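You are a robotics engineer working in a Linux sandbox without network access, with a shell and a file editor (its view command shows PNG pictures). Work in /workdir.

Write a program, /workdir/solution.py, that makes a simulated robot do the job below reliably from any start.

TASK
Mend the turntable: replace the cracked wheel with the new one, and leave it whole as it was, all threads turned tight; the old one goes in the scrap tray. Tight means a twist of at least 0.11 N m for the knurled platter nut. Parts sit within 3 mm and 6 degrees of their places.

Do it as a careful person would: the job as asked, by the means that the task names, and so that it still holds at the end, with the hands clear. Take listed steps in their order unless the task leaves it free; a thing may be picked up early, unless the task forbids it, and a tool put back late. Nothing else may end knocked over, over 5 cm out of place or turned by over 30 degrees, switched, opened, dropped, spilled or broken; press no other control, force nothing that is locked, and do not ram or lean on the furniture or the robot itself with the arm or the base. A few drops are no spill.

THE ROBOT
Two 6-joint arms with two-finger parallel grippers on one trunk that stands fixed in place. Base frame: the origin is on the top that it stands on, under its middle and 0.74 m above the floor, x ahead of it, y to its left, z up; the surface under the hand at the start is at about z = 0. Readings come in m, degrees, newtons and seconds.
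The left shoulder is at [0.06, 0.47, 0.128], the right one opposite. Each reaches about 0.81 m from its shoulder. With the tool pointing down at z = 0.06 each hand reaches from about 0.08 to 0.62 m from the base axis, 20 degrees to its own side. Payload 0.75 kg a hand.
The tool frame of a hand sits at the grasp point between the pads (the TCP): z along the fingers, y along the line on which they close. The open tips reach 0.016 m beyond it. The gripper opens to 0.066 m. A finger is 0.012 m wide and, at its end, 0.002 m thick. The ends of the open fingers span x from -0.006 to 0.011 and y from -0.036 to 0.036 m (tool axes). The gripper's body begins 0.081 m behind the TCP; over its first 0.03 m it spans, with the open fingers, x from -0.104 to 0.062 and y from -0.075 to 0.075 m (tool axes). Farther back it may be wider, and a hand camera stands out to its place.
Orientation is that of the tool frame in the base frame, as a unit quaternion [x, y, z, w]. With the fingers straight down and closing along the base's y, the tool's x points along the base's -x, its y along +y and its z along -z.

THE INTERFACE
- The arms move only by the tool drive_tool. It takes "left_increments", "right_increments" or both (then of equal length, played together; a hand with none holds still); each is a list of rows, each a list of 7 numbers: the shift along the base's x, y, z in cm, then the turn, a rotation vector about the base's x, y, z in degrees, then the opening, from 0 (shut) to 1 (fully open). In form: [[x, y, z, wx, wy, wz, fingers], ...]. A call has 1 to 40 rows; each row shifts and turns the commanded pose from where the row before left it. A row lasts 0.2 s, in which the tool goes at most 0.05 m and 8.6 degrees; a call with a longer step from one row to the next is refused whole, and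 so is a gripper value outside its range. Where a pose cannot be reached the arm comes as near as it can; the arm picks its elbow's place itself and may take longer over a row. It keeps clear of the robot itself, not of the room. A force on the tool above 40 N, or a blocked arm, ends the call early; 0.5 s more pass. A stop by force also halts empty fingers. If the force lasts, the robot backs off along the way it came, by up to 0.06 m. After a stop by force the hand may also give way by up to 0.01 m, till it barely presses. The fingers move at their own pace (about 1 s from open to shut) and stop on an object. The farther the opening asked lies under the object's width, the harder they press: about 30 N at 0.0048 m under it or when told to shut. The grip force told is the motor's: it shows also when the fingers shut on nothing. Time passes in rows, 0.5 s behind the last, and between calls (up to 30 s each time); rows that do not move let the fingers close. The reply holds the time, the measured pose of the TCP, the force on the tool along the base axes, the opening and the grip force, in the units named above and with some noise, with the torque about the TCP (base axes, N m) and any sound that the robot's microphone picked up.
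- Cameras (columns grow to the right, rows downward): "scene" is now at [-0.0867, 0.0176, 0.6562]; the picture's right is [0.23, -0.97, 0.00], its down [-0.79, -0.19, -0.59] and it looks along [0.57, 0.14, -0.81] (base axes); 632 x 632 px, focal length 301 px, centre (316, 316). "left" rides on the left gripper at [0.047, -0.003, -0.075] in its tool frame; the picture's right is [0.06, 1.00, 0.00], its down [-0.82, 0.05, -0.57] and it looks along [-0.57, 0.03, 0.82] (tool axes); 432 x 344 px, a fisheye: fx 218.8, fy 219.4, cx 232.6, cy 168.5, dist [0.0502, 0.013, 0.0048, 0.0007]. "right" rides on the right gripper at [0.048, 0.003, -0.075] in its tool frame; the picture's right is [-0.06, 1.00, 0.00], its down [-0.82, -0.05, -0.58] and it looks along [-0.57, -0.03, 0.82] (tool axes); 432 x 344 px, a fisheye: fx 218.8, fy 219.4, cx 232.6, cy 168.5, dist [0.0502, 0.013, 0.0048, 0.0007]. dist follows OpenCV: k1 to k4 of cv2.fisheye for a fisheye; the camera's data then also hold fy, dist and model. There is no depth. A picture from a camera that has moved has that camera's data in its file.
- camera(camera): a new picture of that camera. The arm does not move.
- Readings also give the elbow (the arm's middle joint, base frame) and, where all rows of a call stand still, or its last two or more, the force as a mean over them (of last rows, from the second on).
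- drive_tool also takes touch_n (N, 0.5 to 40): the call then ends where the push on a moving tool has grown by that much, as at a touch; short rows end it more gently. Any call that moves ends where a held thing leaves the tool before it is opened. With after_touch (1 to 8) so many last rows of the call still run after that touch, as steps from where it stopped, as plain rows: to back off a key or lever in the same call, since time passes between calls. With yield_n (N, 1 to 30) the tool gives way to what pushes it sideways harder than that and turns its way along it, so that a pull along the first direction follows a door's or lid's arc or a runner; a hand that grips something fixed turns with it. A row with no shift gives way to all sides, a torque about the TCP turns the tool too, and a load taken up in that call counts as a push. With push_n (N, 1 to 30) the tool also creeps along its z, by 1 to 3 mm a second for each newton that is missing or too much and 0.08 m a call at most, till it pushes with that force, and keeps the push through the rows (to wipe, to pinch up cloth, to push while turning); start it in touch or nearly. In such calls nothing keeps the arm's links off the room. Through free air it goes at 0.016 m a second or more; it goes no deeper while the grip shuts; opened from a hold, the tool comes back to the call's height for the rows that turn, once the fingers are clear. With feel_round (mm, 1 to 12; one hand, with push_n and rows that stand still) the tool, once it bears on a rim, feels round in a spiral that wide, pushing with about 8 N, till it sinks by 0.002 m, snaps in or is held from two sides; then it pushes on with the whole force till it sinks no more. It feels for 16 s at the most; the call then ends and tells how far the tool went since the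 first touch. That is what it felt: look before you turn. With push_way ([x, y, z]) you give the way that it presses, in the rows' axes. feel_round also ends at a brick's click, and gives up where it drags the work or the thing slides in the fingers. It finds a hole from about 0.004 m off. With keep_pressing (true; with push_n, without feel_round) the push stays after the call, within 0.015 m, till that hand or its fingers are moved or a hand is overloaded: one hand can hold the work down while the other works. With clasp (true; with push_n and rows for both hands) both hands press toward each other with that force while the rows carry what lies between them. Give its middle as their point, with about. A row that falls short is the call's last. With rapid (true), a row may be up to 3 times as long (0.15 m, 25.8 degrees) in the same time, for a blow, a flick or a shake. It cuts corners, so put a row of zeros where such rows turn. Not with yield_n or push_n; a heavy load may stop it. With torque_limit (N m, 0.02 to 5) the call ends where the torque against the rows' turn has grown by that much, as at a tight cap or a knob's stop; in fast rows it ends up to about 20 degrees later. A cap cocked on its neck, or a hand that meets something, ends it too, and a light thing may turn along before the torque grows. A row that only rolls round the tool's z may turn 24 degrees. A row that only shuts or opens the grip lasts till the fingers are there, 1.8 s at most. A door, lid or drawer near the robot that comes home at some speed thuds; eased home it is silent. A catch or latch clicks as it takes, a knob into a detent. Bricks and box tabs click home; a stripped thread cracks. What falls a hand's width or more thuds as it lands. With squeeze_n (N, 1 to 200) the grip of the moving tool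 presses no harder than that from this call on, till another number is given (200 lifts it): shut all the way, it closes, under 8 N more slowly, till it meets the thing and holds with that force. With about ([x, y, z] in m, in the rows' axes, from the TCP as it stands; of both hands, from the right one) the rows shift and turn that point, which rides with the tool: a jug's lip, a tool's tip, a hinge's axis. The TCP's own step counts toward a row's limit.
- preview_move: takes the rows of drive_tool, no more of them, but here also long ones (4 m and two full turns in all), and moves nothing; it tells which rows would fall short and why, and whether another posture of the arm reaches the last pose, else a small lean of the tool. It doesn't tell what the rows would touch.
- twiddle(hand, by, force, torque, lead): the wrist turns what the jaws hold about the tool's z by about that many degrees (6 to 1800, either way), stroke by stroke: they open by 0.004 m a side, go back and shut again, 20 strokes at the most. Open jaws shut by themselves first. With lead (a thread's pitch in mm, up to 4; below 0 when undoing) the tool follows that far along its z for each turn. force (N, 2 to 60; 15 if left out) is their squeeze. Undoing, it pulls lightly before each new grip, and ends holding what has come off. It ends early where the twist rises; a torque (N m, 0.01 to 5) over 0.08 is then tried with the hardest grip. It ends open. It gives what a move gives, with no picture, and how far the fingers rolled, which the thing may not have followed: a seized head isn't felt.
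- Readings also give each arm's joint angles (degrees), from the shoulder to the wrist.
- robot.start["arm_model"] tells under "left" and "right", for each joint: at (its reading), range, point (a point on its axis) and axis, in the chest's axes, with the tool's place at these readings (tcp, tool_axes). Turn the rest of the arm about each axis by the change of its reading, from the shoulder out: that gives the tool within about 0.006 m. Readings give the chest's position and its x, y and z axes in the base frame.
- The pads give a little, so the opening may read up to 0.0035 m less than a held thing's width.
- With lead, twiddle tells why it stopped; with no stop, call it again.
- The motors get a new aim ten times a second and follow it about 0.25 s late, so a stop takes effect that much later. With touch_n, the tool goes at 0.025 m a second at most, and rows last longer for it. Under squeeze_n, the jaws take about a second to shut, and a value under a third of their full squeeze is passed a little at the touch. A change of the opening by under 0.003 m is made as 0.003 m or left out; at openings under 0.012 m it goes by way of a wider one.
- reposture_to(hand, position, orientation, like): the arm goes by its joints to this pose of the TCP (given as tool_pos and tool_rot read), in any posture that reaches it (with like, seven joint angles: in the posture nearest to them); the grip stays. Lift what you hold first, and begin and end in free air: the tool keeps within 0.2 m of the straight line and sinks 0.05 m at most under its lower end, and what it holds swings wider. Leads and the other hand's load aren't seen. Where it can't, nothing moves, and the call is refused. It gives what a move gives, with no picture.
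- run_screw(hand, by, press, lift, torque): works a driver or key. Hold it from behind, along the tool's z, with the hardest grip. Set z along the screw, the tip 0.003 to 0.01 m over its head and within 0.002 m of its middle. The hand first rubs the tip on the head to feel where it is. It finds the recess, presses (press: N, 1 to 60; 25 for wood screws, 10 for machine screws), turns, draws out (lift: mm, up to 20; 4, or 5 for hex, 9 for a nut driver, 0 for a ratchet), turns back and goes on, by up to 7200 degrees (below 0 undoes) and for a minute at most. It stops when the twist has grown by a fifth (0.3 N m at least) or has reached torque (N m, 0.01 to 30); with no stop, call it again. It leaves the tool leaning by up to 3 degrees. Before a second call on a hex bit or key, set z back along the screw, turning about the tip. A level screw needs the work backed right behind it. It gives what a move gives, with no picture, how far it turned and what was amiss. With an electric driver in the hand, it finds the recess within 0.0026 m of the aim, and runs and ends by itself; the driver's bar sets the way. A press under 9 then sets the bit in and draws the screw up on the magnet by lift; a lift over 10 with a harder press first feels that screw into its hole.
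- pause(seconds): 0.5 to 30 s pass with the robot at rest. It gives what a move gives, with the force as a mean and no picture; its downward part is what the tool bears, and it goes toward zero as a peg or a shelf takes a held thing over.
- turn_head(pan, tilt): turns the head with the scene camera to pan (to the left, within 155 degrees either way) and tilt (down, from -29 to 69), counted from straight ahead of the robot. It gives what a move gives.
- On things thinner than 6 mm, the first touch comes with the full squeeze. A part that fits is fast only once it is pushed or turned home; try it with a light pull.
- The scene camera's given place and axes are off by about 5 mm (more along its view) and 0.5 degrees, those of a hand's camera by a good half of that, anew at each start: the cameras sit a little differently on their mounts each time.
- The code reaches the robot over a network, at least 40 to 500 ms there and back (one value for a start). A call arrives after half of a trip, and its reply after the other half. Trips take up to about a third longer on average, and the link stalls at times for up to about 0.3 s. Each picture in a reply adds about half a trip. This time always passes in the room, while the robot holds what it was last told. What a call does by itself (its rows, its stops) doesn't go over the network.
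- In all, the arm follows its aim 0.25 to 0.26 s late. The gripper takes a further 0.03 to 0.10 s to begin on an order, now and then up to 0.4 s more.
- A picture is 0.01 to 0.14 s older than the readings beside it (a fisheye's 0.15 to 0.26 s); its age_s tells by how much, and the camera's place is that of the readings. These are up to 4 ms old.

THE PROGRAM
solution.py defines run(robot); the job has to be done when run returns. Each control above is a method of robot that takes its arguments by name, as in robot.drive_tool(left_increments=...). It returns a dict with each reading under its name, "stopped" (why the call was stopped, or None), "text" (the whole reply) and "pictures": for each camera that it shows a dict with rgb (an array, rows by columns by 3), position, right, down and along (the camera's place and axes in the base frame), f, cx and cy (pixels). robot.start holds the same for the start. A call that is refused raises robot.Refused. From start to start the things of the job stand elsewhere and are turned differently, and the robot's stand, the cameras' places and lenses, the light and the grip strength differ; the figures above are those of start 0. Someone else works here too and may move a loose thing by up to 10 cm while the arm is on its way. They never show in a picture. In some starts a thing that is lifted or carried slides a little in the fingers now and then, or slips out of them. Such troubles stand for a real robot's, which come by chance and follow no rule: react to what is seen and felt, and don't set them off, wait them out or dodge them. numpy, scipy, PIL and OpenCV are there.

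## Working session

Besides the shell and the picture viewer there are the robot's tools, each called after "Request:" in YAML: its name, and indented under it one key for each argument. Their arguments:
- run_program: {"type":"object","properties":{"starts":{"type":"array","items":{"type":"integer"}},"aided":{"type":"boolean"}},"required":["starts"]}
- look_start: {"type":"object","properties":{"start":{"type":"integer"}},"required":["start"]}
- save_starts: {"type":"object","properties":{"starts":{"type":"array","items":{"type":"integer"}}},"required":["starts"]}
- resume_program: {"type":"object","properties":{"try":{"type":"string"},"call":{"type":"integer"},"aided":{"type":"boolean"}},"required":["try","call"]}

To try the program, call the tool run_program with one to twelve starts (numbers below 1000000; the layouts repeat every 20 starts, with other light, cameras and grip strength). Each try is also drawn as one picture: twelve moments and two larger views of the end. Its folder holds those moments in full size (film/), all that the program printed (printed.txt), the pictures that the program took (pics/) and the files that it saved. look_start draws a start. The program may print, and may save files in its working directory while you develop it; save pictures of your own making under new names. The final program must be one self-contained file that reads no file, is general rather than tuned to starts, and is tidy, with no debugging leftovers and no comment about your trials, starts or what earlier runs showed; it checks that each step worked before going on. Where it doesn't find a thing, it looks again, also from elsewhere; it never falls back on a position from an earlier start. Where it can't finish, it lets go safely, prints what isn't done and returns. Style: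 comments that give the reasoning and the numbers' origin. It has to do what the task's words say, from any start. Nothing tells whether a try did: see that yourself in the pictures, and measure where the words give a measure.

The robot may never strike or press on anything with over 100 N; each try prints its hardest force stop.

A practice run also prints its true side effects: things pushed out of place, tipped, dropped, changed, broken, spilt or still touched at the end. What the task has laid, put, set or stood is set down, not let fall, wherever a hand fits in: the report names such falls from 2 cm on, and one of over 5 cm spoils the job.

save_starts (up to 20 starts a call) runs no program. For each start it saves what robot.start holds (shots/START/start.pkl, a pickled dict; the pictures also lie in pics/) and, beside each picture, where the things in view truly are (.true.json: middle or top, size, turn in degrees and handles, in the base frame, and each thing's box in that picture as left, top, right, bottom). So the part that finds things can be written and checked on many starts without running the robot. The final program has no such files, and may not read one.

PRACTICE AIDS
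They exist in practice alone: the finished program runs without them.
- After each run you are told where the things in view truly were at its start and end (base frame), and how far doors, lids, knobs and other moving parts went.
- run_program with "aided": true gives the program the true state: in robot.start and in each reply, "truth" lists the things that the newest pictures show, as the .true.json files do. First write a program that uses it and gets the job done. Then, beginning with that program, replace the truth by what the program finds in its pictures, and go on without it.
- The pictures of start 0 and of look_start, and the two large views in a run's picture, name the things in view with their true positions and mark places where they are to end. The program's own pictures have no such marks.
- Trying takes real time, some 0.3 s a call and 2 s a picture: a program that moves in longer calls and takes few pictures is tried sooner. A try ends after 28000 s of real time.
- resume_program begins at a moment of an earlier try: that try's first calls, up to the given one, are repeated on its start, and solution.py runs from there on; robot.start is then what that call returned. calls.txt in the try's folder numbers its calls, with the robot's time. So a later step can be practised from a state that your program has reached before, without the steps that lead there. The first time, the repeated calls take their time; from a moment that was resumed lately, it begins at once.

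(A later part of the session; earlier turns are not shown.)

```bash
cd /workdir && wc -l src/*.py && cat src/a_head.py src/b_vision.py
```

```text
   83 src/a_head.py
  223 src/b_vision.py
  262 src/c_things.py
  384 src/d_arm.py
  149 src/e_bench.py
  642 src/f_job.py
  136 src/z_debug.py
 1879 total
"""Mend the turntable: change its cracked drive wheel for the new one.

The service sheet stacks the parts as wheel, yellow cap, platter, knurled nut. The left hand takes
them off and puts them back. The right hand holds the case down while the cap is pulled, and passes
the wheels to and from the places that the left cannot reach.

The arms' readings are off by millimetres and degrees, so each grasp and fit is aimed by the hand's
own camera: outlines of known size are fitted to the edges in the picture.

Lengths are in metres, angles in degrees, and a pose is a 4 x 4 matrix.
"""
from collections import namedtuple
from contextlib import suppress
from copy import deepcopy
from dataclasses import dataclass

import cv2
import numpy as np
from scipy import ndimage
from scipy.optimize import nnls
from scipy.spatial.transform import Rotation

MM = 0.001
UP, DOWN = np.array([0.0, 0.0, 1.0]), np.array([0.0, 0.0, -1.0])


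class Trouble(Exception):
    """A step did not work out."""


# ---------------------------------------------------------------------------------------- geometry

def norm(v):
    return np.linalg.norm(v, axis=-1)


def unit(v):
    return v / (norm(v)[..., None] + 1e-12)


def wrap(angle):
    return (angle + 180) % 360 - 180


def heading(v):
    return np.degrees(np.arctan2(v[1], v[0]))


def toward(angle):
    return np.array([np.cos(np.radians(angle)), np.sin(np.radians(angle)), 0.0])


def at_height(point, z):
    return np.array([point[0], point[1], z])


def turn(vector):
    return Rotation.from_rotvec(vector, degrees=True).as_matrix()


def turn_vector(matrix):
    return Rotation.from_matrix(matrix).as_rotvec(degrees=True)


def pose(position=(0, 0, 0), axes=np.eye(3)):
    matrix = np.eye(4)
    matrix[:3, :3], matrix[:3, 3] = axes, position
    return matrix


def inverse(matrix):
    return np.linalg.inv(matrix)


def place(matrix, points):
    """Points of a frame, in the frame that its pose is given in."""
    return np.asarray(points) @ matrix[:3, :3].T + matrix[:3, 3]


def pointing(yaw, lean):
    """Tool axes with the fingers down, then swung by lean toward the heading yaw."""
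    return turn(yaw * UP) @ turn([0, 180 - lean, 0])


# ------------------------------------------------------------------------------ pictures and edges

# Each camera's gains are set so that the bare table has this colour. The colour tests below hold
# for pictures balanced in that way.
TABLE_COLOUR = np.array([190.0, 167.0, 132.0])


def ratios(colour):
    """Green as the brightness, red over green, blue over green."""
    green = colour[..., 1] + 1.0
    return green, colour[..., 0] / green, colour[..., 2] / green


def is_red(colour):
    _, red, _ = ratios(colour)
    return (red > 1.4) & (colour[..., 0] > 45)


def is_pale(colour):
    green, red, blue = ratios(colour)
    return (green > 80) & (red < 1.25) & (blue > 0.66)


def is_table(colour):
    green, red, blue = ratios(colour)
    return (green > 105) & (green < 215) & (abs(red - 1.135) < 0.065) & (abs(blue - 0.785) < 0.065)


def is_dark(colour):
    return colour.max(-1) < 70


def is_dim(colour):
    """The black tyre from afar, where it blurs with the brass and the table beside it."""
    return colour[..., 1] < 108


def is_mat(colour):
    green, red, blue = ratios(colour)
    return (green > 22) & (green < 105) & (red < 1.2) & (blue > 0.8)


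def is_gold(colour):
    """Brass, or the cap's yellow."""
    green, red, blue = ratios(colour)
    return (green > 40) & (blue < 0.58) & (red > 0.95) & (red < 1.7)


def is_brown(colour):
    green, red, blue = ratios(colour)
    return (green > 25) & (green < 115) & (red > 1.22) & (red < 1.9) & (blue > 0.58)


def is_grey(colour):
    green, red, blue = ratios(colour)
    return (green > 65) & (red < 1.12) & (blue > 0.87)


def is_not(test):
    return lambda colour: ~test(colour)


# Tests for an edge take the colours just inside and just outside it. Those that compare the two
# hold in shadows too.

def between(inner, outer=None):
    outer = outer or is_not(inner)
    return lambda inside, outside: inner(inside) & outer(outside)


def is_darker(inside, outside):
    return (inside.max(-1) < 0.7 * outside.max(-1)) & (inside[..., 1] < 110)


def is_bluer(inside, outside):
    """Steel against the cream deck: blue over green is about 0.95 against 0.83."""
    return (ratios(inside)[2] > ratios(outside)[2] + 0.05) & is_pale(outside) & (inside[..., 1] > 50)


class Picture:
    """A colour-balanced picture, with its lens and the pose of its camera."""

    def __init__(self, data, gains=1.0):
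        self.rgb = (data["rgb"] * gains).astype(np.float32)
        self.focal = np.array([data["f"], data.get("fy", data["f"])])
        self.centre = np.array([data["cx"], data["cy"]])
        self.fisheye = data.get("dist")
        axes = np.array([data["right"], data["down"], data["along"]], float).T
        self.camera = pose(data["position"], Rotation.from_matrix(axes).as_matrix())
        self.clear = np.ones(self.rgb.shape[:2], np.float32)  # 0 where the view is covered

    def bulge(self, angle):
        return 1 + sum(k * angle ** (2 * i + 2) for i, k in enumerate(self.fisheye))

    def pixels(self, points, camera):
        """Where points show to a camera whose pose is given in the points' frame."""
        seen = (points - camera[:3, 3]) @ camera[:3, :3]
        if self.fisheye is None:
            return seen[..., :2] / np.maximum(seen[..., 2:], MM) * self.focal + self.centre
        angle = np.minimum(np.arctan2(norm(seen[..., :2]), seen[..., 2]), 1.6)
        return unit(seen[..., :2]) * (angle * self.bulge(angle))[..., None] * self.focal + self.centre

    def cover(self, pixels):
        """Mark a polygon as hiding what lies behind it."""
        border = [np.round(pixels).astype(np.int32)]
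        cv2.fillPoly(self.clear, border, 0)
        cv2.polylines(self.clear, border, True, 0, 3)

    def sample(self, pixels, image=None):
        image = self.rgb if image is None else image
        return cv2.remap(image, pixels.astype(np.float32), None, cv2.INTER_LINEAR)

    def from_above(self, points):
        """The colours at a grid of points of the base frame, and which of them are in view."""
        pixels = self.pixels(points, self.camera)
        return self.sample(pixels), self.sample(pixels, self.clear) > 0.99


def grid(low, high, z, step):
    x, y = np.meshgrid(np.arange(low[0], high[0], step), np.arange(low[1], high[1], step), indexing="ij")
    return np.stack([x, y, np.full_like(x, z)], -1)


def colour_gains(picture):
    """Gains that balance a picture in which most of the work area's bright part is bare table."""
    colours, seen = picture.from_above(grid((0.1, -0.55), (0.55, 0.6), 0.0, 0.005))
    colours = colours[seen]
    bright = colours[:, 1] > 0.6 * np.percentile(colours[:, 1], 80)
    return TABLE_COLOUR / np.median(colours[bright], axis=0)


# Points on an edge, with the edge's direction, the way out of the thing, and the edge's test.
Outline = namedtuple("Outline", "points along outward test")


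def line(start, end, outward, count, test):
    points = np.linspace(start, end, count)
    along = np.tile(unit(points[-1] - points[0]), (count, 1))
    return Outline(points, along, np.tile(outward, (count, 1)), test)


def rim(centre, radius, test, eye=None, foot=None):
    """A level circle; or, with eye and foot, the outline of a cylinder that reaches down to foot.

    A cylinder shows its top's edge on the far side and its foot's edge on the near side.
    """
    angles = np.linspace(0, 2 * np.pi, int(np.clip(radius / 0.3 / MM, 36, 120)), endpoint=False)
    outward = np.stack([np.cos(angles), np.sin(angles), 0 * angles], -1)
    points = np.asarray(centre) + radius * outward
    if foot is not None:
        points[np.sum(outward * (eye - points), axis=1) > 0, 2] = foot
    return Outline(points, np.cross(UP, outward), outward, test)


def find_edges(picture, camera, outline, reach):
    """Search up to reach pixels across an outline for the sharpest change between its colours.

    Returns the points that were found, their pixels, the edge's normals there, and how many points
    were in view.
    """
    expected = picture.pixels(outline.points, camera)
    along = unit(picture.pixels(outline.points + 0.1 * MM * outline.along, camera) - expected)
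    normal = along[:, ::-1] * [1, -1]
    outward = picture.pixels(outline.points + 0.1 * MM * outline.outward, camera) - expected
    normal *= np.sign(np.sum(normal * outward, axis=1))[:, None]

    # Half-pixel steps; the colours are judged 2 pixels to either side, clear of the edge's blur.
    side = 4
    steps = np.arange(-2 * reach - side, 2 * reach + side + 1) / 2
    across = expected[:, None] + steps[None, :, None] * normal[:, None]
    colours = np.mean([picture.sample(across + k * along[:, None]) for k in (-1, 0, 1)], axis=0)
    clear = picture.sample(across, picture.clear) > 0.99
    slope = norm(ndimage.gaussian_filter1d(colours, 1.4, axis=1, order=1))
    before, here, after = (slope[:, side + k:len(steps) - side + k] for k in (-1, 0, 1))
    score = here * ((here >= before) & (here >= after) & clear[:, :-2 * side] & clear[:, 2 * side:]
                    & outline.test(colours[:, :-2 * side], colours[:, 2 * side:]))
    best = np.arange(len(expected)), score.argmax(axis=1)
    peak = 0.5 * (before - after)[best] / np.minimum((before - 2 * here + after)[best], -1e-6)
    pixels = expected + (steps[best[1] + side] + peak / 2)[:, None] * normal
    found = score[best] > 4  # grain stays under 2 grey levels a step
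    return outline.points[found], pixels[found], normal[found], int(clear[:, len(steps) // 2].sum())


# The camera's pose in the thing's frame; how many points lie on edges; their share of those in view.
Fit = namedtuple("Fit", "camera points share")


def fit_outlines(views, camera, spread, reaches, pivot=(0, 0, 0)):
    """Shift and turn a thing until its outlines lie on the edges in one or more pictures.

    views: pairs of a picture and a function that gives the outlines for the eye's position.
    camera: the first guess of the camera's pose in the thing's frame.
    spread: how far off that guess may be, in shifts along and turns about the axes at the pivot.
    reaches: the narrowing widths of the search, in pixels.
    """
    spread = np.asarray(spread, float)

    def moved(x):
        axes = turn(x[3:] * spread[3:])
        return pose(pivot - axes @ pivot + x[:3] * spread[:3], axes) @ camera

    def misses(x):
        guess = moved(x)
        return np.concatenate([np.sum((picture.pixels(points, guess) - pixels) * normals, axis=1)
                               for picture, points, pixels, normals in edges])

    x = np.zeros(6)
    for reach in reaches:
        edges, in_view, guess = [], 0, moved(x)
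        for picture, outlines in views:
            *found, counts = zip(*(find_edges(picture, guess, o, reach) for o in outlines(guess[:3, 3])))
            edges.append((picture, *map(np.concatenate, found)))
            in_view += sum(counts)
        for scale in (reach / 2, reach / 4, reach / 6):
            miss = misses(x)
            slopes = np.stack([(misses(x + step) - miss) / 1e-3 for step in 1e-3 * np.eye(6)], -1)
            # Cauchy weights drop stray edges. Neighbours err alike, so each counts as if good to 0.6 px.
            weighted = slopes.T / (max(scale, 0.6) ** 2 * (1 + (miss / scale) ** 2))
            x = x - np.linalg.solve(weighted @ slopes + np.eye(6), weighted @ miss + x)
    good = int(np.sum(abs(misses(x)) < 0.8))
    return Fit(moved(x), good, good / max(in_view, 1))
```

```bash
cd /workdir && cat src/c_things.py src/d_arm.py
```

```text
# -------------------------------------------------------------------------------------- the things

# The turntable's sizes are measured from close pictures of it. The case's frame has its origin on
# the table under the case's middle, and x toward the tone arm.
CASE_HALF = np.array([0.130, 0.100])
DECK_HALF = np.array([0.122, 0.0917])
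DECK_Z = 0.058
TONE_ARM_X, TONE_ARM_Z = 0.089, 0.091  # where the tone arm's strip of the deck begins, and its top
SPINDLE_TIP_Z = 0.114
SPINDLE, PIN = np.array([-0.0264, 0.0001, 0.0]), np.array([-0.0637, -0.0471, 0.0])
MOTOR, MOTOR_RADIUS = np.array([-0.0720, -0.0258, DECK_Z]), 0.00885  # the black ring round its shaft
COLLAR, COLLAR_RADIUS = np.array([-0.0269, 0.0003, 0.0791]), 0.0089  # the step on which the platter rests
MAT_RADIUS, MAT_Z, HUB_RADIUS = 0.0815, 0.024, 0.019  # in the platter's frame
PITCH, THREAD_TURNS = 0.001, 6  # of the nut's thread
TRAY_HALF, TRAY_FLOOR_Z, TRAY_RIM_Z = np.array([0.060, 0.045]), 0.004, 0.022


@dataclass(eq=False)
class Part:
    """One of the round parts. Its frame has its origin under its middle."""

    name: str
    radius: float
    height: float
    seat: np.ndarray  # its place in the case's frame
    depth: float  # how far it slides down its pin to get there
    width: float  # what the fingers span on it
    tips: float  # how far above its underside the fingertips take it
    bands: list  # rings of colour seen from above: inner radius, outer radius and test
    outlines: object  # gives its edges for a position of the eye


def on_axis(z):
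    return np.array([0.0, 0.0, z])


def nut_outlines(eye):
    # Rounded edges pull each outline in a little from the part's full size.
    return [rim(on_axis(0.0138), 0.0113, between(is_gold), eye, 0.0)]


def cap_outlines(eye):
    return [rim(on_axis(0.0087), 0.00675, between(is_gold), eye, 0.0)]


def platter_outlines(eye):
    return [rim(on_axis(MAT_Z), MAT_RADIUS, between(is_mat, is_pale)),
            rim(on_axis(0.043), HUB_RADIUS, between(is_pale, is_mat), eye, MAT_Z - MM)]


def wheel_outlines(is_disc):
    def disc_edge(inside, outside):
        return is_disc(inside) & is_darker(outside, inside)

    return lambda eye: [rim(on_axis(0.0068), 0.020, is_darker, eye, 0.0002), rim(on_axis(0.0071), 0.0157, disc_edge)]


NUT = Part("nut", 0.012, 0.014, SPINDLE + on_axis(0.1056), 0.0085, 0.024, 0.0045,
           [(0, 0.009, is_gold), (0.017, 0.022, is_not(is_gold))], nut_outlines)
PLATTER = Part("platter", 0.086, 0.043, SPINDLE + on_axis(0.062), 0.052, 0.038, 0.026,
               [(0.035, 0.070, is_mat), (0, 0.018, is_not(is_dark)), (0.095, 0.11, is_not(is_mat))],
               platter_outlines)
CAP = Part("cap", 0.007, 0.010, PIN + on_axis(0.069), 0.006, 0.014, 0.0025,
           [(0, 0.005, is_gold), (0.011, 0.015, is_not(is_gold))], cap_outlines)
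OLD_WHEEL = Part("cracked wheel", 0.020, 0.008, PIN + on_axis(0.061), 0.014, 0.040, 0.002,
                 [(0.008, 0.013, is_grey), (0.0165, 0.0195, is_dim), (0.025, 0.03, is_not(is_brown))],
                 wheel_outlines(is_not(is_gold)))
NEW_WHEEL = Part("new wheel", 0.020, 0.008, OLD_WHEEL.seat, 0.014, 0.040, 0.002,
                 [(0.004, 0.012, is_gold), (0.0165, 0.0195, is_dim), (0.025, 0.03, is_pale)],
                 wheel_outlines(is_gold))
SMALL_PARTS = (NUT, CAP)  # these can come to rest on their sides


def rectangle(half, z, test):
    """A level rectangle's sides, short of its rounded corners, with a point every 3 mm."""
    outlines = []
    for k, outward in enumerate(([1, 0, 0], [0, 1, 0], [-1, 0, 0], [0, -1, 0])):
        middle, reach = np.array(outward) * half[k % 2] + on_axis(z), half[1 - k % 2] - 0.012
        along = reach * np.cross(UP, outward)
        outlines.append(line(middle - along, middle + along, outward, int(2 * reach / 0.003), test))
    return outlines


def deck_outlines(eye):
    return rectangle(DECK_HALF, DECK_Z, between(is_pale, is_red))


def case_outlines(top):
    """The deck's edge, the seated part on top if there is one, and what shows with the platter off."""
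    def outlines(eye):
        found = deck_outlines(eye)
        if top is not None:
            found += [o._replace(points=o.points + top.seat) for o in top.outlines(eye - top.seat)]
        if top is not PLATTER:
            found += [rim(MOTOR, MOTOR_RADIUS, between(is_dark, is_pale)), rim(COLLAR, COLLAR_RADIUS, is_bluer)]
        return found

    return outlines


def tray_outlines(eye):
    return rectangle(TRAY_HALF, TRAY_RIM_Z, between(is_red))


# ------------------------------------------------------------------------------ finding the things

WORK_LOW, WORK_HIGH = np.array([-0.05, -0.60]), np.array([0.70, 0.75])  # a little beyond the arms' reach


def mean_under(kernel, values, seen):
    """The mean of the values in view under a kernel; it counts less if over half is out of view."""
    kernel = kernel.astype(np.float32) / kernel.sum()
    total, share = (cv2.filter2D(v.astype(np.float32), -1, kernel, borderType=cv2.BORDER_CONSTANT)
                    for v in (values * seen, seen))
    return total / np.maximum(share, 0.5)


def find_case(picture, before=None):
    """The case's pose from a picture of the scene, or None.

    The red rim looks the same turned half round: the pose before tells which end is which, or else
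    the platter does.
    """
    step = 0.003
    points = grid(WORK_LOW, WORK_HIGH, DECK_Z, step)
    colours, seen = picture.from_above(points)
    redness = np.clip(ratios(colours)[1] - 1.2, 0, 0.4) * (colours[..., 0] > 45)
    patch = grid((-55 * step,) * 2, (55.5 * step,) * 2, 0.0, step)
    best, case = 0.0, None
    for yaw in range(0, 180, 3):
        beyond = (abs(patch @ turn(yaw * UP))[..., :2] - DECK_HALF).max(-1)
        score = (mean_under((beyond > 0) & (beyond < 0.008), redness, seen)
                 - mean_under((beyond > -0.016) & (beyond < -0.004), redness, seen))
        if score.max() > best:
            best = score.max()
            case = pose(at_height(points.reshape(-1, 3)[score.argmax()], 0), turn(yaw * UP))
    if best < 0.1:  # a rim that is all in view scores about 0.3
        return None
    ends = [case, case @ pose(axes=turn(180 * UP))]
    if before is None:
        mat = rim(PLATTER.seat + on_axis(MAT_Z), 0.065, None).points[None]
        case = max(ends, key=lambda end: is_mat(picture.from_above(place(end, mat))[0]).sum())
    else:
        case = max(ends, key=lambda end: end[:3, 0] @ before[:3, 0])
    fit = fit_outlines([(picture, deck_outlines)], inverse(case) @ picture.camera,
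                       (0.01, 0.01, 1e-5, 0.01, 0.01, 3), (4, 2))
    return upright(picture.camera @ inverse(fit.camera)) if fit.points >= 60 else None


def upright(thing):
    return pose(at_height(thing[:3, 3], 0), turn(heading(thing[:3, 0]) * UP))


def beyond_box(points, thing, half):
    """How far points lie outside a thing's rectangular footprint; below 0 inside."""
    over = abs(place(inverse(thing), points)[..., :2]) - half
    return norm(np.maximum(over, 0)) + np.minimum(over.max(-1), 0)


def behind_case(points, eye, case):
    """Which of the points the case hides from an eye."""
    hidden = np.zeros(points.shape[:-1], bool)
    for z in (0.0, 0.03, 0.06, 0.09):
        on_way = points + (eye - points) * np.maximum(z - points[..., 2:], 0) / (eye[2] - points[..., 2:])
        hidden |= beyond_box(on_way, case, CASE_HALF - (0.02 if z > DECK_Z + 0.01 else 0)) < 0.008
    return hidden


def find_tray(picture, case):
    """The tray's pose: a red patch of its size that is not part of the case. Or None."""
    step = 0.002
    points = grid(WORK_LOW, WORK_HIGH, TRAY_RIM_Z, step)
    colours, seen = picture.from_above(points)
    red = is_red(colours) & (ratios(colours)[1] > 1.8) & seen & ~behind_case(points, picture.camera[:3, 3], case)
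    labels, count = ndimage.label(ndimage.binary_opening(red, iterations=2))
    for label in range(1, count + 1):
        patch = points[labels == label][:, :2].astype(np.float32)
        middle, sides, yaw = cv2.minAreaRect(patch)
        # The near wall shows below the rim and adds up to 2 cm.
        if len(patch) * step ** 2 > 0.005 and np.all(abs(np.sort(sides)[::-1] - 2 * TRAY_HALF - 0.005) < 0.022):
            return pose(at_height(middle, 0), turn((yaw + 90 * (sides[1] > sides[0])) * UP))
    return None


def candidates(picture, part, z, low, high, step):
    """Places at height z where a part seems to stand, each with its score from 0.45 to 1."""
    points = grid(low, high, z + min(part.height * 0.7, MAT_Z), step)
    colours, seen = picture.from_above(points)
    size = int(np.ceil(max(outer for _, outer, _ in part.bands) / step))
    radii = norm(grid((-size,) * 2, (size + 1,) * 2, 0, 1)) * step
    score = np.min([mean_under((radii >= inner) & (radii <= outer), test(colours), seen)
                    for inner, outer, test in part.bands], axis=0)
    labels, count = ndimage.label(score > 0.45)
    patches = (labels == label for label in range(1, count + 1))
    return [(at_height(np.average(points[patch], 0, score[patch] - 0.45), z), score[patch].max())
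            for patch in patches]


def fit_part(picture, part, guess, spread, reaches):
    """A part's pose, fitted from a guess in the frame of the picture's camera pose. Or None."""
    fit = fit_outlines([(picture, part.outlines)], inverse(guess) @ picture.camera, spread, reaches,
                       on_axis(part.height / 2))
    # The near half of an outline may be lost in the hand's shadow.
    return picture.camera @ inverse(fit.camera) if fit.share > 0.42 and fit.points >= 11 else None


def find_lie(picture, part, spot):
    """How a nut or a cap lies near a spot: its place, and the way that its closed end points.

    A level way may be that of either end. The silhouettes are compared by how far they extend in
    each direction; the right one misses by under half a pixel, the wrong ones by a pixel or more.
    """
    labels = ndimage.label(ndimage.binary_fill_holes(is_gold(picture.rgb)))[0]
    middle = picture.pixels(spot + on_axis(part.height / 2), picture.camera)
    label = ndimage.map_coordinates(labels, middle[::-1, None], order=0)[0]
    if not label:
        return spot, UP
    ways = rim(on_axis(0), 1, None).points[:, :2].T
    patch = (np.argwhere(labels == label)[:, ::-1] @ ways).max(axis=0)
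    body = np.concatenate([rim(on_axis(z * part.height / 2), part.radius, None).points for z in (-1, 1)])

    def match(axes, height):
        here, along_x, along_y = (
            (picture.pixels(place(pose(spot + [x, y, height], axes), body), picture.camera) @ ways).max(axis=0)
            for x, y in ((0, 0), (MM, 0), (0, MM)))
        # Free are its place, and a pixel or so that the blur takes off all round.
        slopes = np.stack([along_x - here, along_y - here, np.ones_like(here)], -1)
        x, y, blur = solution = np.linalg.lstsq(slopes, patch - here, rcond=None)[0]
        miss = np.std(patch - here - slopes @ solution) + max(abs(blur + 1) - 1.5, 0)
        return miss, spot + MM * np.array([x, y, 0]), axes[:, 2]

    standing = match(np.eye(3), part.height / 2)
    lying = min((match(turn(yaw * UP) @ turn([0, 90, 0]), part.radius) for yaw in range(0, 180, 5)),
                key=lambda found: found[0])
    if lying[0] < min(0.6 * standing[0], 0.8):
        return lying[1:]
    # The open end's hole is at most 0.7 times as bright as the face round it; a closed end gives over 0.9.
    rings = np.array([rim(standing[1] + on_axis(part.height), radius, None).points for radius in (MM, 5.5 * MM)])
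    hole, face = np.median(picture.from_above(rings)[0][..., 1], axis=1)
    return standing[1], (DOWN if standing[0] < 1.0 and hole < 0.8 * face else UP)


def find_tilt(picture, part, spots, way):
    """A platter or wheel that has come to rest aslant near one of the spots: its place and its axis. Or None.

    The place is that of a level one that the fingers would take at the same point.
    """
    grasp = on_axis(part.tips)
    # Between the case's edge and the table, the platter slopes by 20 to 30 degrees.
    swings = [np.degrees(np.cross(UP, way))] + [25 * toward(yaw) for yaw in (0, 90, 180, 270)]
    guesses = [pose(spot + grasp, turn(swing)) @ pose(-grasp) for spot in spots for swing in swings]
    fits = (fit_outlines([(picture, part.outlines)], inverse(guess) @ picture.camera,
                         (0.01, 0.01, part.radius / 4, 15, 15, 0.01), (24, 14, 8, 4, 2, 2), grasp) for guess in guesses)
    # With so much freedom, stray edges reach a share of 0.4.
    fit = max((fit for fit in fits if fit.share > 0.44 and fit.points >= 45), key=lambda fit: fit.points, default=None)
    if fit is None:
        return None
    seen = picture.camera @ inverse(fit.camera)
    # The steeper it lies, the higher the fingertips have to stay over its raised side.
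    higher = 0.8 * (part.height - part.tips) * norm(seen[:2, 2])
    return place(seen, grasp + on_axis(higher)) - grasp, seen[:3, 2]

# ---------------------------------------------------------------------------------------- the arms

FULL_OPENING = 0.066
TIPS = 0.016  # how far the fingertips reach beyond the tool's point
STILL = np.zeros(6)

# One finger's outline as the hand's camera sees it, in tool axes with y counted from the pad: the
# pad's edge, the tip and the back. Each has its two ends, the way out and a number of points.
FINGER_EDGES = [((-0.0040, 0.0005, 0.011), (-0.0241, 0.0060, -0.043), (0, -1, 0), 30),
                ((-0.0014, 0.0, 0.016), (0.0051, 0.0, 0.016), (0, 0, 1), 5),
                ((0.0084, 0.0037, 0.012), (0.0151, 0.0190, -0.023), (1, 0, 0), 20)]
FINGER_COVER = MM * np.array([(-32, 8, -60), (-24, 6, -43), (-3, 0, 16), (8, 0, 16), (8, 2, 16),
                              (15, 19, -23), (24, 24, -28), (26, 60, -40), (0, 90, -70)])


def on_fingers(points, width):
    """A finger's points on both fingers at an opening."""
    return [(np.asarray(points) + [0, width / 2, 0]) * [1, side, 1] for side in (1, -1)]


def finger_outlines(width):
    outlines = [line(*ends, way, count, between(is_dark))
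                for start, end, outward, count in FINGER_EDGES
                for ends, way in zip(on_fingers([start, end], width), on_fingers(outward, 0))]
    return lambda eye: outlines


class Chain:
    """An arm's six joints, from the model that the robot gives."""

    JOINTS = [0, 1, 3, 4, 5, 6]  # the model's third joint is fixed

    def __init__(self, model, chest):
        self.rest = np.array(model["at"])[self.JOINTS]
        self.points = np.array(model["point"])[self.JOINTS] + chest
        self.axes = unit(np.array(model["axis"])[self.JOINTS])
        tool_axes = Rotation.from_matrix(np.transpose(model["tool_axes"])).as_matrix()
        self.tool = pose(np.array(model["tcp"]) + chest, tool_axes)

    def forward(self, angles):
        """The tool's pose, and its shift and turn for a degree of each joint."""
        links = [np.eye(4)]
        for point, spin in zip(self.points, turn(self.axes * (angles - self.rest)[:, None])):
< truncated lines 307-354 >
...nes(6)  # the way each joint last turned
        self.opening, self.lean = 1.0, 0.0
        self.sounds = ""  # what the microphone has picked up during this hand's moves
        self.gains = self.mount = None
        self.held = self.hold = None  # the part in the fingers, and its pose in the tool's frame
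        self.read(robot.start)
        self.aim = self.as_read  # the robot's commanded pose
        self.yaw = heading(-self.tool[:3, 0])
        self.settle()

    def read(self, reply):
        self.reply = reply
        self.sounds += reply.get("heard", "")
        self.width = reply[self.side + "_grip_width"]
        self.force = np.array(reply[self.side + "_force"])
        self.torque = np.array(reply[self.side + "_torque"])
        self.as_read = pose(reply[self.side + "_tool_pos"],
                            Rotation.from_quat(reply[self.side + "_tool_rot"]).as_matrix())
        # The tool's pose is read more finely than the joint angles are.
        self.angles = self.chain.solve(self.as_read, np.array(reply[self.side + "_joint angles"])[Chain.JOINTS])

    def settle(self):
        """Take the arm's place as its goal: what the aim lies beyond that and the friction is sag."""
        self.goal = self.angles
        self.sag = self.chain.solve(self.aim, self.angles) - self.angles - self.way * self.FRICTION

    def tool_at(self, angles):
        return pose(self.shift) @ self.chain.forward(angles + self.offsets)[0]

    def angles_for(self, tool, near):
        return self.chain.solve(pose(-self.shift) @ tool, near + self.offsets) - self.offsets

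    @property
    def tool(self):
        """Where the tool truly is, as far as that is known."""
        return self.tool_at(self.angles)

    @property
    def position(self):
        return self.tool[:3, 3]

    @property
    def roll(self):
        """The wrist's angle, anticlockwise from above."""
        return self.angles[5] * np.sign(self.chain.forward(self.angles)[1][5, 5])

    def azimuth(self, position):
        return heading(position - self.shoulder)

    def reach(self, position):
        return norm((position - self.shift - self.shoulder)[..., :2])

    def lean_for(self, position):
        """How far the fingers must swing out, away from the shoulder, to reach a position."""
        out = np.array([self.reach(position), (position - self.shift - self.shoulder)[2]])
        for lean in np.arange(0, 60, 0.25):
            back = self.WRIST * np.array([np.sin(np.radians(lean)), -np.cos(np.radians(lean))])
            if norm(out - back) <= self.STRETCH:
                return lean
        return 90.0

    def stance(self, position, yaw, lean=0.0):
        """The tool's pose, with the fingers swung by lean toward yaw and at least as far out as the reach needs."""
        out = toward(self.azimuth(position))
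        swing = max(self.lean_for(position) - max(lean * toward(yaw) @ out, 0), 0)
        return pose(position, turn(swing * np.cross(out, UP)) @ pointing(yaw, lean))

    # ---- seeing

    def calibrate(self):
        """Find the camera's true place on the hand from the outlines of the fingers."""
        views = []
        for width in (0.026, 0.046, FULL_OPENING):
            self.open(width)
            data = self.robot.camera(camera=self.side)["pictures"][self.side]
            self.gains = colour_gains(Picture(data))
            views.append((Picture(data, self.gains), finger_outlines(self.width)))
        given = inverse(self.as_read) @ views[-1][0].camera
        fit = fit_outlines(views, given, (0.003,) * 3 + (0.4,) * 3, (28, 14, 8, 4, 2, 2), given[:3, 3])
        if fit.share < 0.5:
            raise Trouble(f"the {self.side} camera does not show the fingers clearly")
        self.mount = fit.camera

    def look(self):
        picture = Picture(self.robot.camera(camera=self.side)["pictures"][self.side], self.gains)
        picture.camera = self.tool @ self.mount
        for corners in on_fingers(FINGER_COVER, self.width):
            border = np.linspace(corners, np.roll(corners, -1, axis=0), 6, axis=1).reshape(-1, 3)
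            picture.cover(picture.pixels(border, self.mount))
        return picture

    def learn(self, seen):
        """Correct the joint offsets by the tool's height and axes as seen against the case.

        It is a Kalman step. Gear play leaves 2 mm and 0.3 degrees of tilt that offsets cannot
        explain, and the case's heading is known within a degree.
        """
        tool, rates = self.chain.forward(self.angles + self.offsets)
        miss, rates = difference(seen, tool)[2:], rates[2:]
        self.doubt = self.doubt + np.diag(np.square([0, 0.03, 0.03, 0.15, 0.15, 0.5]))
        noise = np.diag(np.square([0.002, 0.3, 0.3, 1.0]))
        gain = self.doubt @ rates.T @ np.linalg.inv(rates @ self.doubt @ rates.T + noise)
        self.offsets = self.offsets + gain @ miss
        self.doubt = self.doubt - gain @ rates @ self.doubt

    # ---- moving

    def play(self, rows, **options):
        """Send rows of shifts and turns, and keep track of the aim."""
        for first in range(0, len(rows), 40):
            batch = np.array(rows[first:first + 40], float)
            increments = [[*row, self.opening] for row in (batch * [100, 100, 100, 1, 1, 1]).tolist()]
            self.read(self.robot.drive_tool(**{self.side + "_increments": increments}, **options))
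            for row in batch:
                self.aim = pose(self.aim[:3, 3] + row[:3], turn(row[3:]) @ self.aim[:3, :3])
            feeling = "feel_round" in options
            if self.reply["stopped"] or feeling:  # the robot has taken the measured pose as its aim
                self.aim = self.as_read
                self.settle()
            if self.held and self.width < self.held.width / 2:
                part, self.held = self.held, None
                raise Trouble(f"the {part.name} has slipped out of the fingers")
            if self.reply["stopped"] and not feeling:
                raise Trouble(self.reply["stopped"])

    def anchor(self):
        """Make the aim exactly known: at the start and after a stop it is so only within a degree."""
        self.read(self.robot.reposture_to(hand=self.side, position=self.aim[:3, 3].tolist(),
                                          orientation=Rotation.from_matrix(self.aim[:3, :3]).as_quat().tolist(),
                                          like=self.reply[self.side + "_joint angles"]))
        self.settle()

    def drive(self, path, touching=False):
        """Run through joint angles, one row each, aiming ahead of each joint by its friction.

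        In free air what the arm falls short by is sag. When touching, it is the strain that
        presses, and the next move starts by taking it off.
        """
        aim, rows = self.aim, []
        for angles in path:
            ahead = (angles - self.goal) * self.way
            self.way = np.where(ahead < -0.25, -self.way, self.way)
            self.goal = np.where((ahead > 0) | (ahead < -0.25), angles, self.goal)
            before, aim = aim, self.chain.forward(self.goal + self.way * self.FRICTION + self.sag)[0]
            step = difference(aim, before)
            count = int(max(norm(step[:3]) / 0.048, norm(step[3:]) / 8.4)) + 1
            rows += [step / count] * count
        self.play(rows + [STILL])
        if not touching:
            self.settle()

    def path(self, *stops, speed=0.15):
        """Joint angles along straight lines through stops of position, yaw and lean, eased at each."""
        angles, path = self.goal, []
        here = self.tool_at(angles)[:3, 3]
        roll, lean = wrap(self.yaw - self.azimuth(here)), self.lean
        for position, self.yaw, self.lean in stops:
            # The wrist's roll is counted from the arm's own heading, so it never passes its end stops.
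            new_roll = wrap(self.yaw - self.azimuth(position))
            sweep = wrap(self.azimuth(position) - self.azimuth(here))
            swing = abs(new_roll - roll) + abs(self.lean - lean) + abs(sweep)
            count = int(1.5 * max(norm(position - here) / (0.2 * speed), swing / 8)) + 2
            for t in np.linspace(0, 1, count + 1)[1:]:
                t = t * t * (3 - 2 * t)
                point = here + t * (position - here)
                yaw = self.azimuth(point) + roll + t * (new_roll - roll)
                angles = self.angles_for(self.stance(point, yaw, lean + t * (self.lean - lean)), angles)
                path.append(angles)
            here, roll, lean = position, new_roll, self.lean
        return path

    def go(self, *stops, speed=0.15):
        self.drive(self.path(*stops, speed=speed))

    def rise(self, height, speed=0.05):
        self.go((self.position + height * UP, self.yaw, self.lean), speed=speed)

    def arrive(self, *stops, speed=0.15):
        """Go through stops, to the last by a run-up from 2 cm above, which takes up friction and play."""
        position, yaw, lean = stops[-1]
        for way in (stops[:-1], ()):
            path = self.path(*way, (position + 0.02 * UP, yaw, lean), speed=speed)
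            angles = self.angles_for(self.stance(position, yaw, lean), path[-1])
            # It stops a little short, so that what is left can be done without turning a joint back.
            self.drive(path + [angles - self.INWARD * short for short in (self.LEAD + 0.4, 1.3, 0.7, 0.4)])
            # If that would end too low, the run-up is made again: the sag here is known by now.
            if self.tool_at(self.step_toward(position))[2, 3] > position[2] - 0.003:
                break
        self.creep(position)

    def step_toward(self, position):
        """The joint angles that come nearest to a position without turning any joint back."""
        wanted = self.angles_for(self.stance(position, self.yaw, self.lean), self.goal) - self.goal
        if self.lean:  # the joints' ways inward hold for an upright hand alone
            return self.goal + wanted
        # A millimetre sideways counts as much as 2 mm of height or 2.5 degrees of tilt.
        rates = self.chain.forward(self.goal)[1][:5] * np.array([1000, 1000, 500, 0.4, 0.4])[:, None]
        return self.goal + self.INWARD * nnls(rates * self.INWARD, rates @ wanted)[0]

    def creep(self, position, within=0.0012):
        """Make the last small or downward way to a position, by the readings, at 3 cm a second.

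        Steps sideways cost height; they are cut short 1.5 mm under the position.
        """
        for _ in range(5):
            miss, angles = position - self.position, self.step_toward(position)
            drop = self.position[2] - self.tool_at(angles)[2, 3]
            angles = self.goal + (angles - self.goal) * np.clip((0.0015 - miss[2]) / max(drop, 1e-6), 0, 1)
            if (norm(miss[:2]) < within and miss[2] > -0.001) or abs(angles - self.goal).max() < 0.04:
                return
            self.drive(np.linspace(self.goal, angles, int(norm(miss) / 0.006) + 2)[1:], touching=True)
            # Friction alone reads up to 6 N. Fingertips that touch down 3 mm early are low enough.
            if self.force[2] > 7 and self.position[2] < position[2] + 0.003:
                return self.relax()
            if self.force[2] > 12:
                raise Trouble(f"the {self.side} hand has met something on its way down")
            self.settle()

    def press(self, position, force=5.0, step=0.002):
        """Sink toward a position in steps. Returns whether something pushed back with that force."""
        free = np.clip(self.force[2], 0, 5)  # the friction shows as a push from below
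        for z in np.arange(self.tool_at(self.goal)[2, 3] - step, position[2] - step, -step):
            self.drive([self.step_toward(at_height(position, z))], touching=True)
            if self.force[2] - free > force:
                return True
        self.settle()
        return False

    def strain(self, force):
        """Bring the force's reading up to 8 N nearer to a push straight down (below 0: a pull).

        The arm is far stiffer along its length than across, so each joint is given its share of the torque.
        """
        missing, before = force * UP - self.force, self.angles
        missing *= min(0.6, 8 / norm(missing))
        torques = -missing @ np.degrees(self.chain.forward(before)[1][:3])
        aim = self.chain.forward(self.chain.solve(self.aim, before) + torques / self.STIFFNESS)[0]
        self.play([difference(aim, self.aim) / 2] * 2 + [STILL] * 2)
        self.way = np.where(abs(self.angles - before) > 0.15, np.sign(self.angles - before), self.way)

    def bear_down(self, force):
        """Press down with a force; the friction adds 4 N to its reading."""
        for _ in range(15):
            if self.force[2] > force + 4:
                return
            # Near its full stretch the arm's friction can swell the reading to the robot's limit,
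            # which ends the push; it is then built up anew.
            with suppress(Trouble):
                self.strain(force + 6)
        raise Trouble(f"the {self.side} hand finds nothing to press on")

    def pull(self, force):
        """Pull up with a force at most. Returns whether the hand came free; it then rises 12 mm."""
        start = self.position
        for _ in range(12):
            at_limit = self.force[2] < -force - 5  # going up, the friction reads as 5 N
            if at_limit:
                self.play([STILL] * 8)  # a push fit can take a moment to give
            else:
                self.strain(-force - 7)
            if self.position[2] > start[2] + 0.005:
                self.settle()
                self.go((start + 0.012 * UP, self.yaw, self.lean), speed=0.03)
                return True
            if at_limit:
                break
        self.relax()
        return False

    def feel(self, width, force):
        """Let the robot feel round for the hole in a spiral, and push what it holds down it."""
        self.play([STILL] * 2, push_n=force, feel_round=width / MM)

    def relax(self):
        """Take the strain off: the aim goes to the middle of each joint's friction."""
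        aim = self.chain.forward(self.angles + self.sag)[0]
        self.play([difference(aim, self.aim) / 3] * 3)
        self.goal = self.angles

    def roll_by(self, angle):
        """Turn the wrist alone, 24 degrees a row at most: about the aim's own axis no other joint moves."""
        count = int(abs(angle) / 24) + 1
        self.play([np.r_[0, 0, 0, -self.aim[:3, 2] * angle / count]] * count)
        self.goal = np.r_[self.goal[:5], self.angles[5]]
        self.yaw = heading(-self.tool[:3, 0])

    def roll_to(self, angle):
        self.roll_by(angle - self.roll)

    def open(self, width):
        """Open to a width, which lets go of what is held; 0 shuts with the full squeeze."""
        self.opening, self.held = float(min(width / FULL_OPENING, 1.0)), None
        self.play([STILL])
```

```bash
cd /workdir && cat src/e_bench.py
```

```text
# ---------------------------------------------------------------------------------- what is where

MAP_STEP = 0.005
# The hand's bulk from the robot's description, in tool axes: the camera, the corners of the rail,
# and the box on the far side, which grows wider farther back.
HAND_BODY = MM * np.array([(62, 0, -68), (30, 75, -81), (30, -75, -81), (-30, 75, -81), (-30, -75, -81),
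                           (-104, 25, -85), (-104, -25, -85), (-135, 25, -130), (-135, -25, -130)])
FINGER_FLANK = MM * np.array([(-3, 2, 16), (8, 2, 16), (15, 19, -23), (-17, 19, -23), (24, 40, -50), (-26, 40, -50)])
ROOM = 0.016  # the fingers open by this much more than a part is wide


class Bench:
    """The case, the tray and the parts on the table, and the room between them."""

    def __init__(self, picture, case):
        """Map the bare table and what stands tall, from a picture of the scene."""
        self.case, self.tray = case, find_tray(picture, case)
        self.seated = [OLD_WHEEL, CAP, PLATTER, NUT]
        self.loose = {}  # where the parts stand that are neither seated, held nor lost
        self.tumbled = {}  # the way that a part's top points, if that is not up
        points = grid(WORK_LOW, WORK_HIGH, 0.0, MAP_STEP)
        colours, seen = picture.from_above(points)
        taken = ndimage.binary_opening(~(is_table(colours) & seen), np.ones((2, 2)))
        hidden = behind_case(points, picture.camera[:3, 3], case)
        self.bare = ndimage.distance_transform_edt(np.pad(~(taken | hidden), 1))[1:-1, 1:-1] * MAP_STEP
        if self.tray is not None:
            taken &= beyond_box(points, self.tray, TRAY_HALF) > 0.03
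        # What the case hides is taken to be like the nearest place in view.
        taken = taken[tuple(ndimage.distance_transform_edt(hidden, return_indices=True)[1])]
        taken = ndimage.binary_closing(taken, iterations=2)
        # Whatever else is wider than a wheel is the leaflet, the robot or the table's end.
        tall = ndimage.binary_opening(taken, np.ones((11, 11))) & (beyond_box(points, case, CASE_HALF) > 0.02)
        self.tall = ndimage.distance_transform_edt(~tall) * MAP_STEP

    @staticmethod
    def on_map(values, points):
        cells = (np.atleast_2d(points)[..., :2] - WORK_LOW) / MAP_STEP
        return ndimage.map_coordinates(values, np.moveaxis(cells, -1, 0), order=1, mode="nearest")

    def seat(self, part):
        return place(self.case, part.seat)

    def spot(self, part):
        """Where a part stands, or None."""
        return self.seat(part) if part in self.seated else self.loose.get(part)

    def forget(self, part):
        self.loose.pop(part, None)
        self.seated = [other for other in self.seated if other is not part]

    def slant(self, part):
        """How far a tumbled part's edge stands above and below its middle."""
        return part.radius * norm(self.tumbled.get(part, UP)[:2])

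    def on_pin(self, point, part):
        """Whether a point is at a part's pin, as nearly as a look from afar can tell."""
        return norm((point - self.seat(part))[:2]) < 0.012

    def level(self, point, part):
        """The height of what would carry a part at a point."""
        if self.on_pin(point, part):
            return part.seat[2]
        for other in (PLATTER, OLD_WHEEL, NEW_WHEEL):
            spot = self.spot(other)
            if spot is not None and other.radius > part.radius and norm((point - spot)[:2]) < other.radius:
                return spot[2] + min(other.height, MAT_Z)
        if beyond_box(point, self.case, CASE_HALF) < 0:
            return DECK_Z
        return TRAY_FLOOR_Z if self.tray is not None and beyond_box(point, self.tray, TRAY_HALF) < 0 else 0.0

    def hints(self, picture, part, low, high, step):
        """Places where a picture seems to show a part standing on something, with their scores."""
        platter, eye, found = self.spot(PLATTER), picture.camera[:3, 3], []
        # Nut, cap and new wheel are much alike in colour, and the leaflet has drawings of them all.
        others = [self.spot(other) for other in (NUT, CAP, NEW_WHEEL)
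                  if other is not part and part is not PLATTER and self.spot(other) is not None]
        for z in [0.0, DECK_Z, part.seat[2]] + ([] if platter is None else [platter[2] + MAT_Z]):
            for spot, score in candidates(picture, part, z, low, high, step):
                spot = at_height(spot, self.level(spot, part))
                if (abs(spot[2] - z) < 0.005 and self.on_map(self.tall, spot)[0] > 0.01
                        and all(norm(spot - other) > 0.007 + part.radius for other in others)
                        and (z > 0 or not behind_case(spot + 0.02 * UP, eye, self.case))):
                    found.append((spot, score))
        return found

    def obstacles(self, points, but=None):
        """For each low thing on the table, the points' level distance from it and its top's height."""
        strip = (CASE_HALF[0] - 0.015 - TONE_ARM_X) / 2
        tone_arm = self.case @ pose([TONE_ARM_X + strip, 0, 0])
        things = [(beyond_box(points, self.case, CASE_HALF), DECK_Z),
                  (beyond_box(points, tone_arm, [strip, DECK_HALF[1]]), TONE_ARM_Z)]
        posts = [(self.seat(PLATTER), 0.005, SPINDLE_TIP_Z), (self.seat(PLATTER), COLLAR_RADIUS, COLLAR[2]),
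                 (place(self.case, MOTOR), 0.003, CAP.seat[2])]
        if self.tray is not None:
            things.append((abs(beyond_box(points, self.tray, TRAY_HALF)), TRAY_RIM_Z))
        for part in (NUT, PLATTER, CAP, OLD_WHEEL, NEW_WHEEL):
            spot = self.spot(part)
            if spot is not None and part is not but:
                posts += [(spot, part.width / 2, spot[2] + part.height),
                          (spot, part.radius, spot[2] + min(part.height, MAT_Z) + self.slant(part))]
        return things + [(norm((points - spot)[..., :2]) - radius, top) for spot, radius, top in posts]

    def free_spot(self, part, hands, near, leaning=False):
        """A bare place on the table or the deck for a part, in easy reach of the hands and with room for them.

        With leaning, there is also room to lean the hand, rolled a quarter turn anticlockwise.
        """
        points = grid(WORK_LOW, WORK_HIGH, 0.0, MAP_STEP)
        on_deck = beyond_box(points, self.case, DECK_HALF) < -part.radius - 0.015
        points[on_deck, 2] = DECK_Z
        lack = np.maximum(part.radius + 0.02 - self.bare, part.radius + 0.09 - self.tall)
        lack[on_deck] = 0.08 - norm((points - self.seat(CAP))[on_deck, :2])  # the work at the pin needs room
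        for distance, top in self.obstacles(points, but=part):
            # The fingers widen by about half of their height.
            need = part.radius + 0.025 + 0.5 * (top - points[..., 2])
            lack = np.maximum(lack, np.where(top > points[..., 2], need - distance, 0))
        if leaning:
            # The camera then comes down to 2 cm behind the fingers, and the box to 4 cm ahead of them.
            ahead = unit(np.cross(UP, points - hands[0].shoulder))
            for body, above in ((points - 0.09 * ahead, 0.015), (points + 0.15 * ahead, 0.03)):
                lack = np.maximum(lack, 0.10 - self.on_map(self.tall, body))
                for distance, top in self.obstacles(body, but=part):
                    lack = np.maximum(lack, np.where(top > points[..., 2] + above, 0.08 - distance, 0))
        if self.tray is not None:
            lack[beyond_box(points, self.tray, TRAY_HALF) < 0] = 1
        cost = norm((points - near)[..., :2]) + 10 * np.maximum(lack, 0)
        cost += 3 * np.maximum(0.14 - points[..., 0], 0)  # what slips near the table's edge may roll off
        for hand in hands:
            reach = hand.reach(points)
            cost += np.interp(reach, [0, 0.24, 0.50, hand.EASY_REACH - 0.01, 1], [2.4, 0, 0, 0.1, 5])
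        return points.reshape(-1, 3)[cost.argmin()]

    def best_yaw(self, hand, part, position):
        """The yaw that leaves the hand most room round a part, with the wrist rolled least."""
        bulk = np.concatenate([HAND_BODY] + on_fingers(FINGER_FLANK, part.width + ROOM))
        lean = hand.lean_for(position)

        def merit(roll):
            points = place(hand.stance(position, hand.azimuth(position) + roll), bulk)
            gaps = [np.maximum(distance, points[:, 2] - top) for distance, top in self.obstacles(points, but=part)
                    if top > position[2] - TIPS]
            # The leaflet leans back by a third of its height; its foot is mapped within 2 cm.
            gap = np.min(gaps + [self.on_map(self.tall, points) + np.minimum(points[:, 2] / 3 - 0.04, 0)])
            uneven = part.width * np.sin(np.radians(lean)) * abs(np.sin(np.radians(roll)))
            return min(gap, 0.02) - 2 * uneven - abs(roll) * 2e-5

        return hand.azimuth(position) + max(range(-150, 151, 10), key=merit)
```

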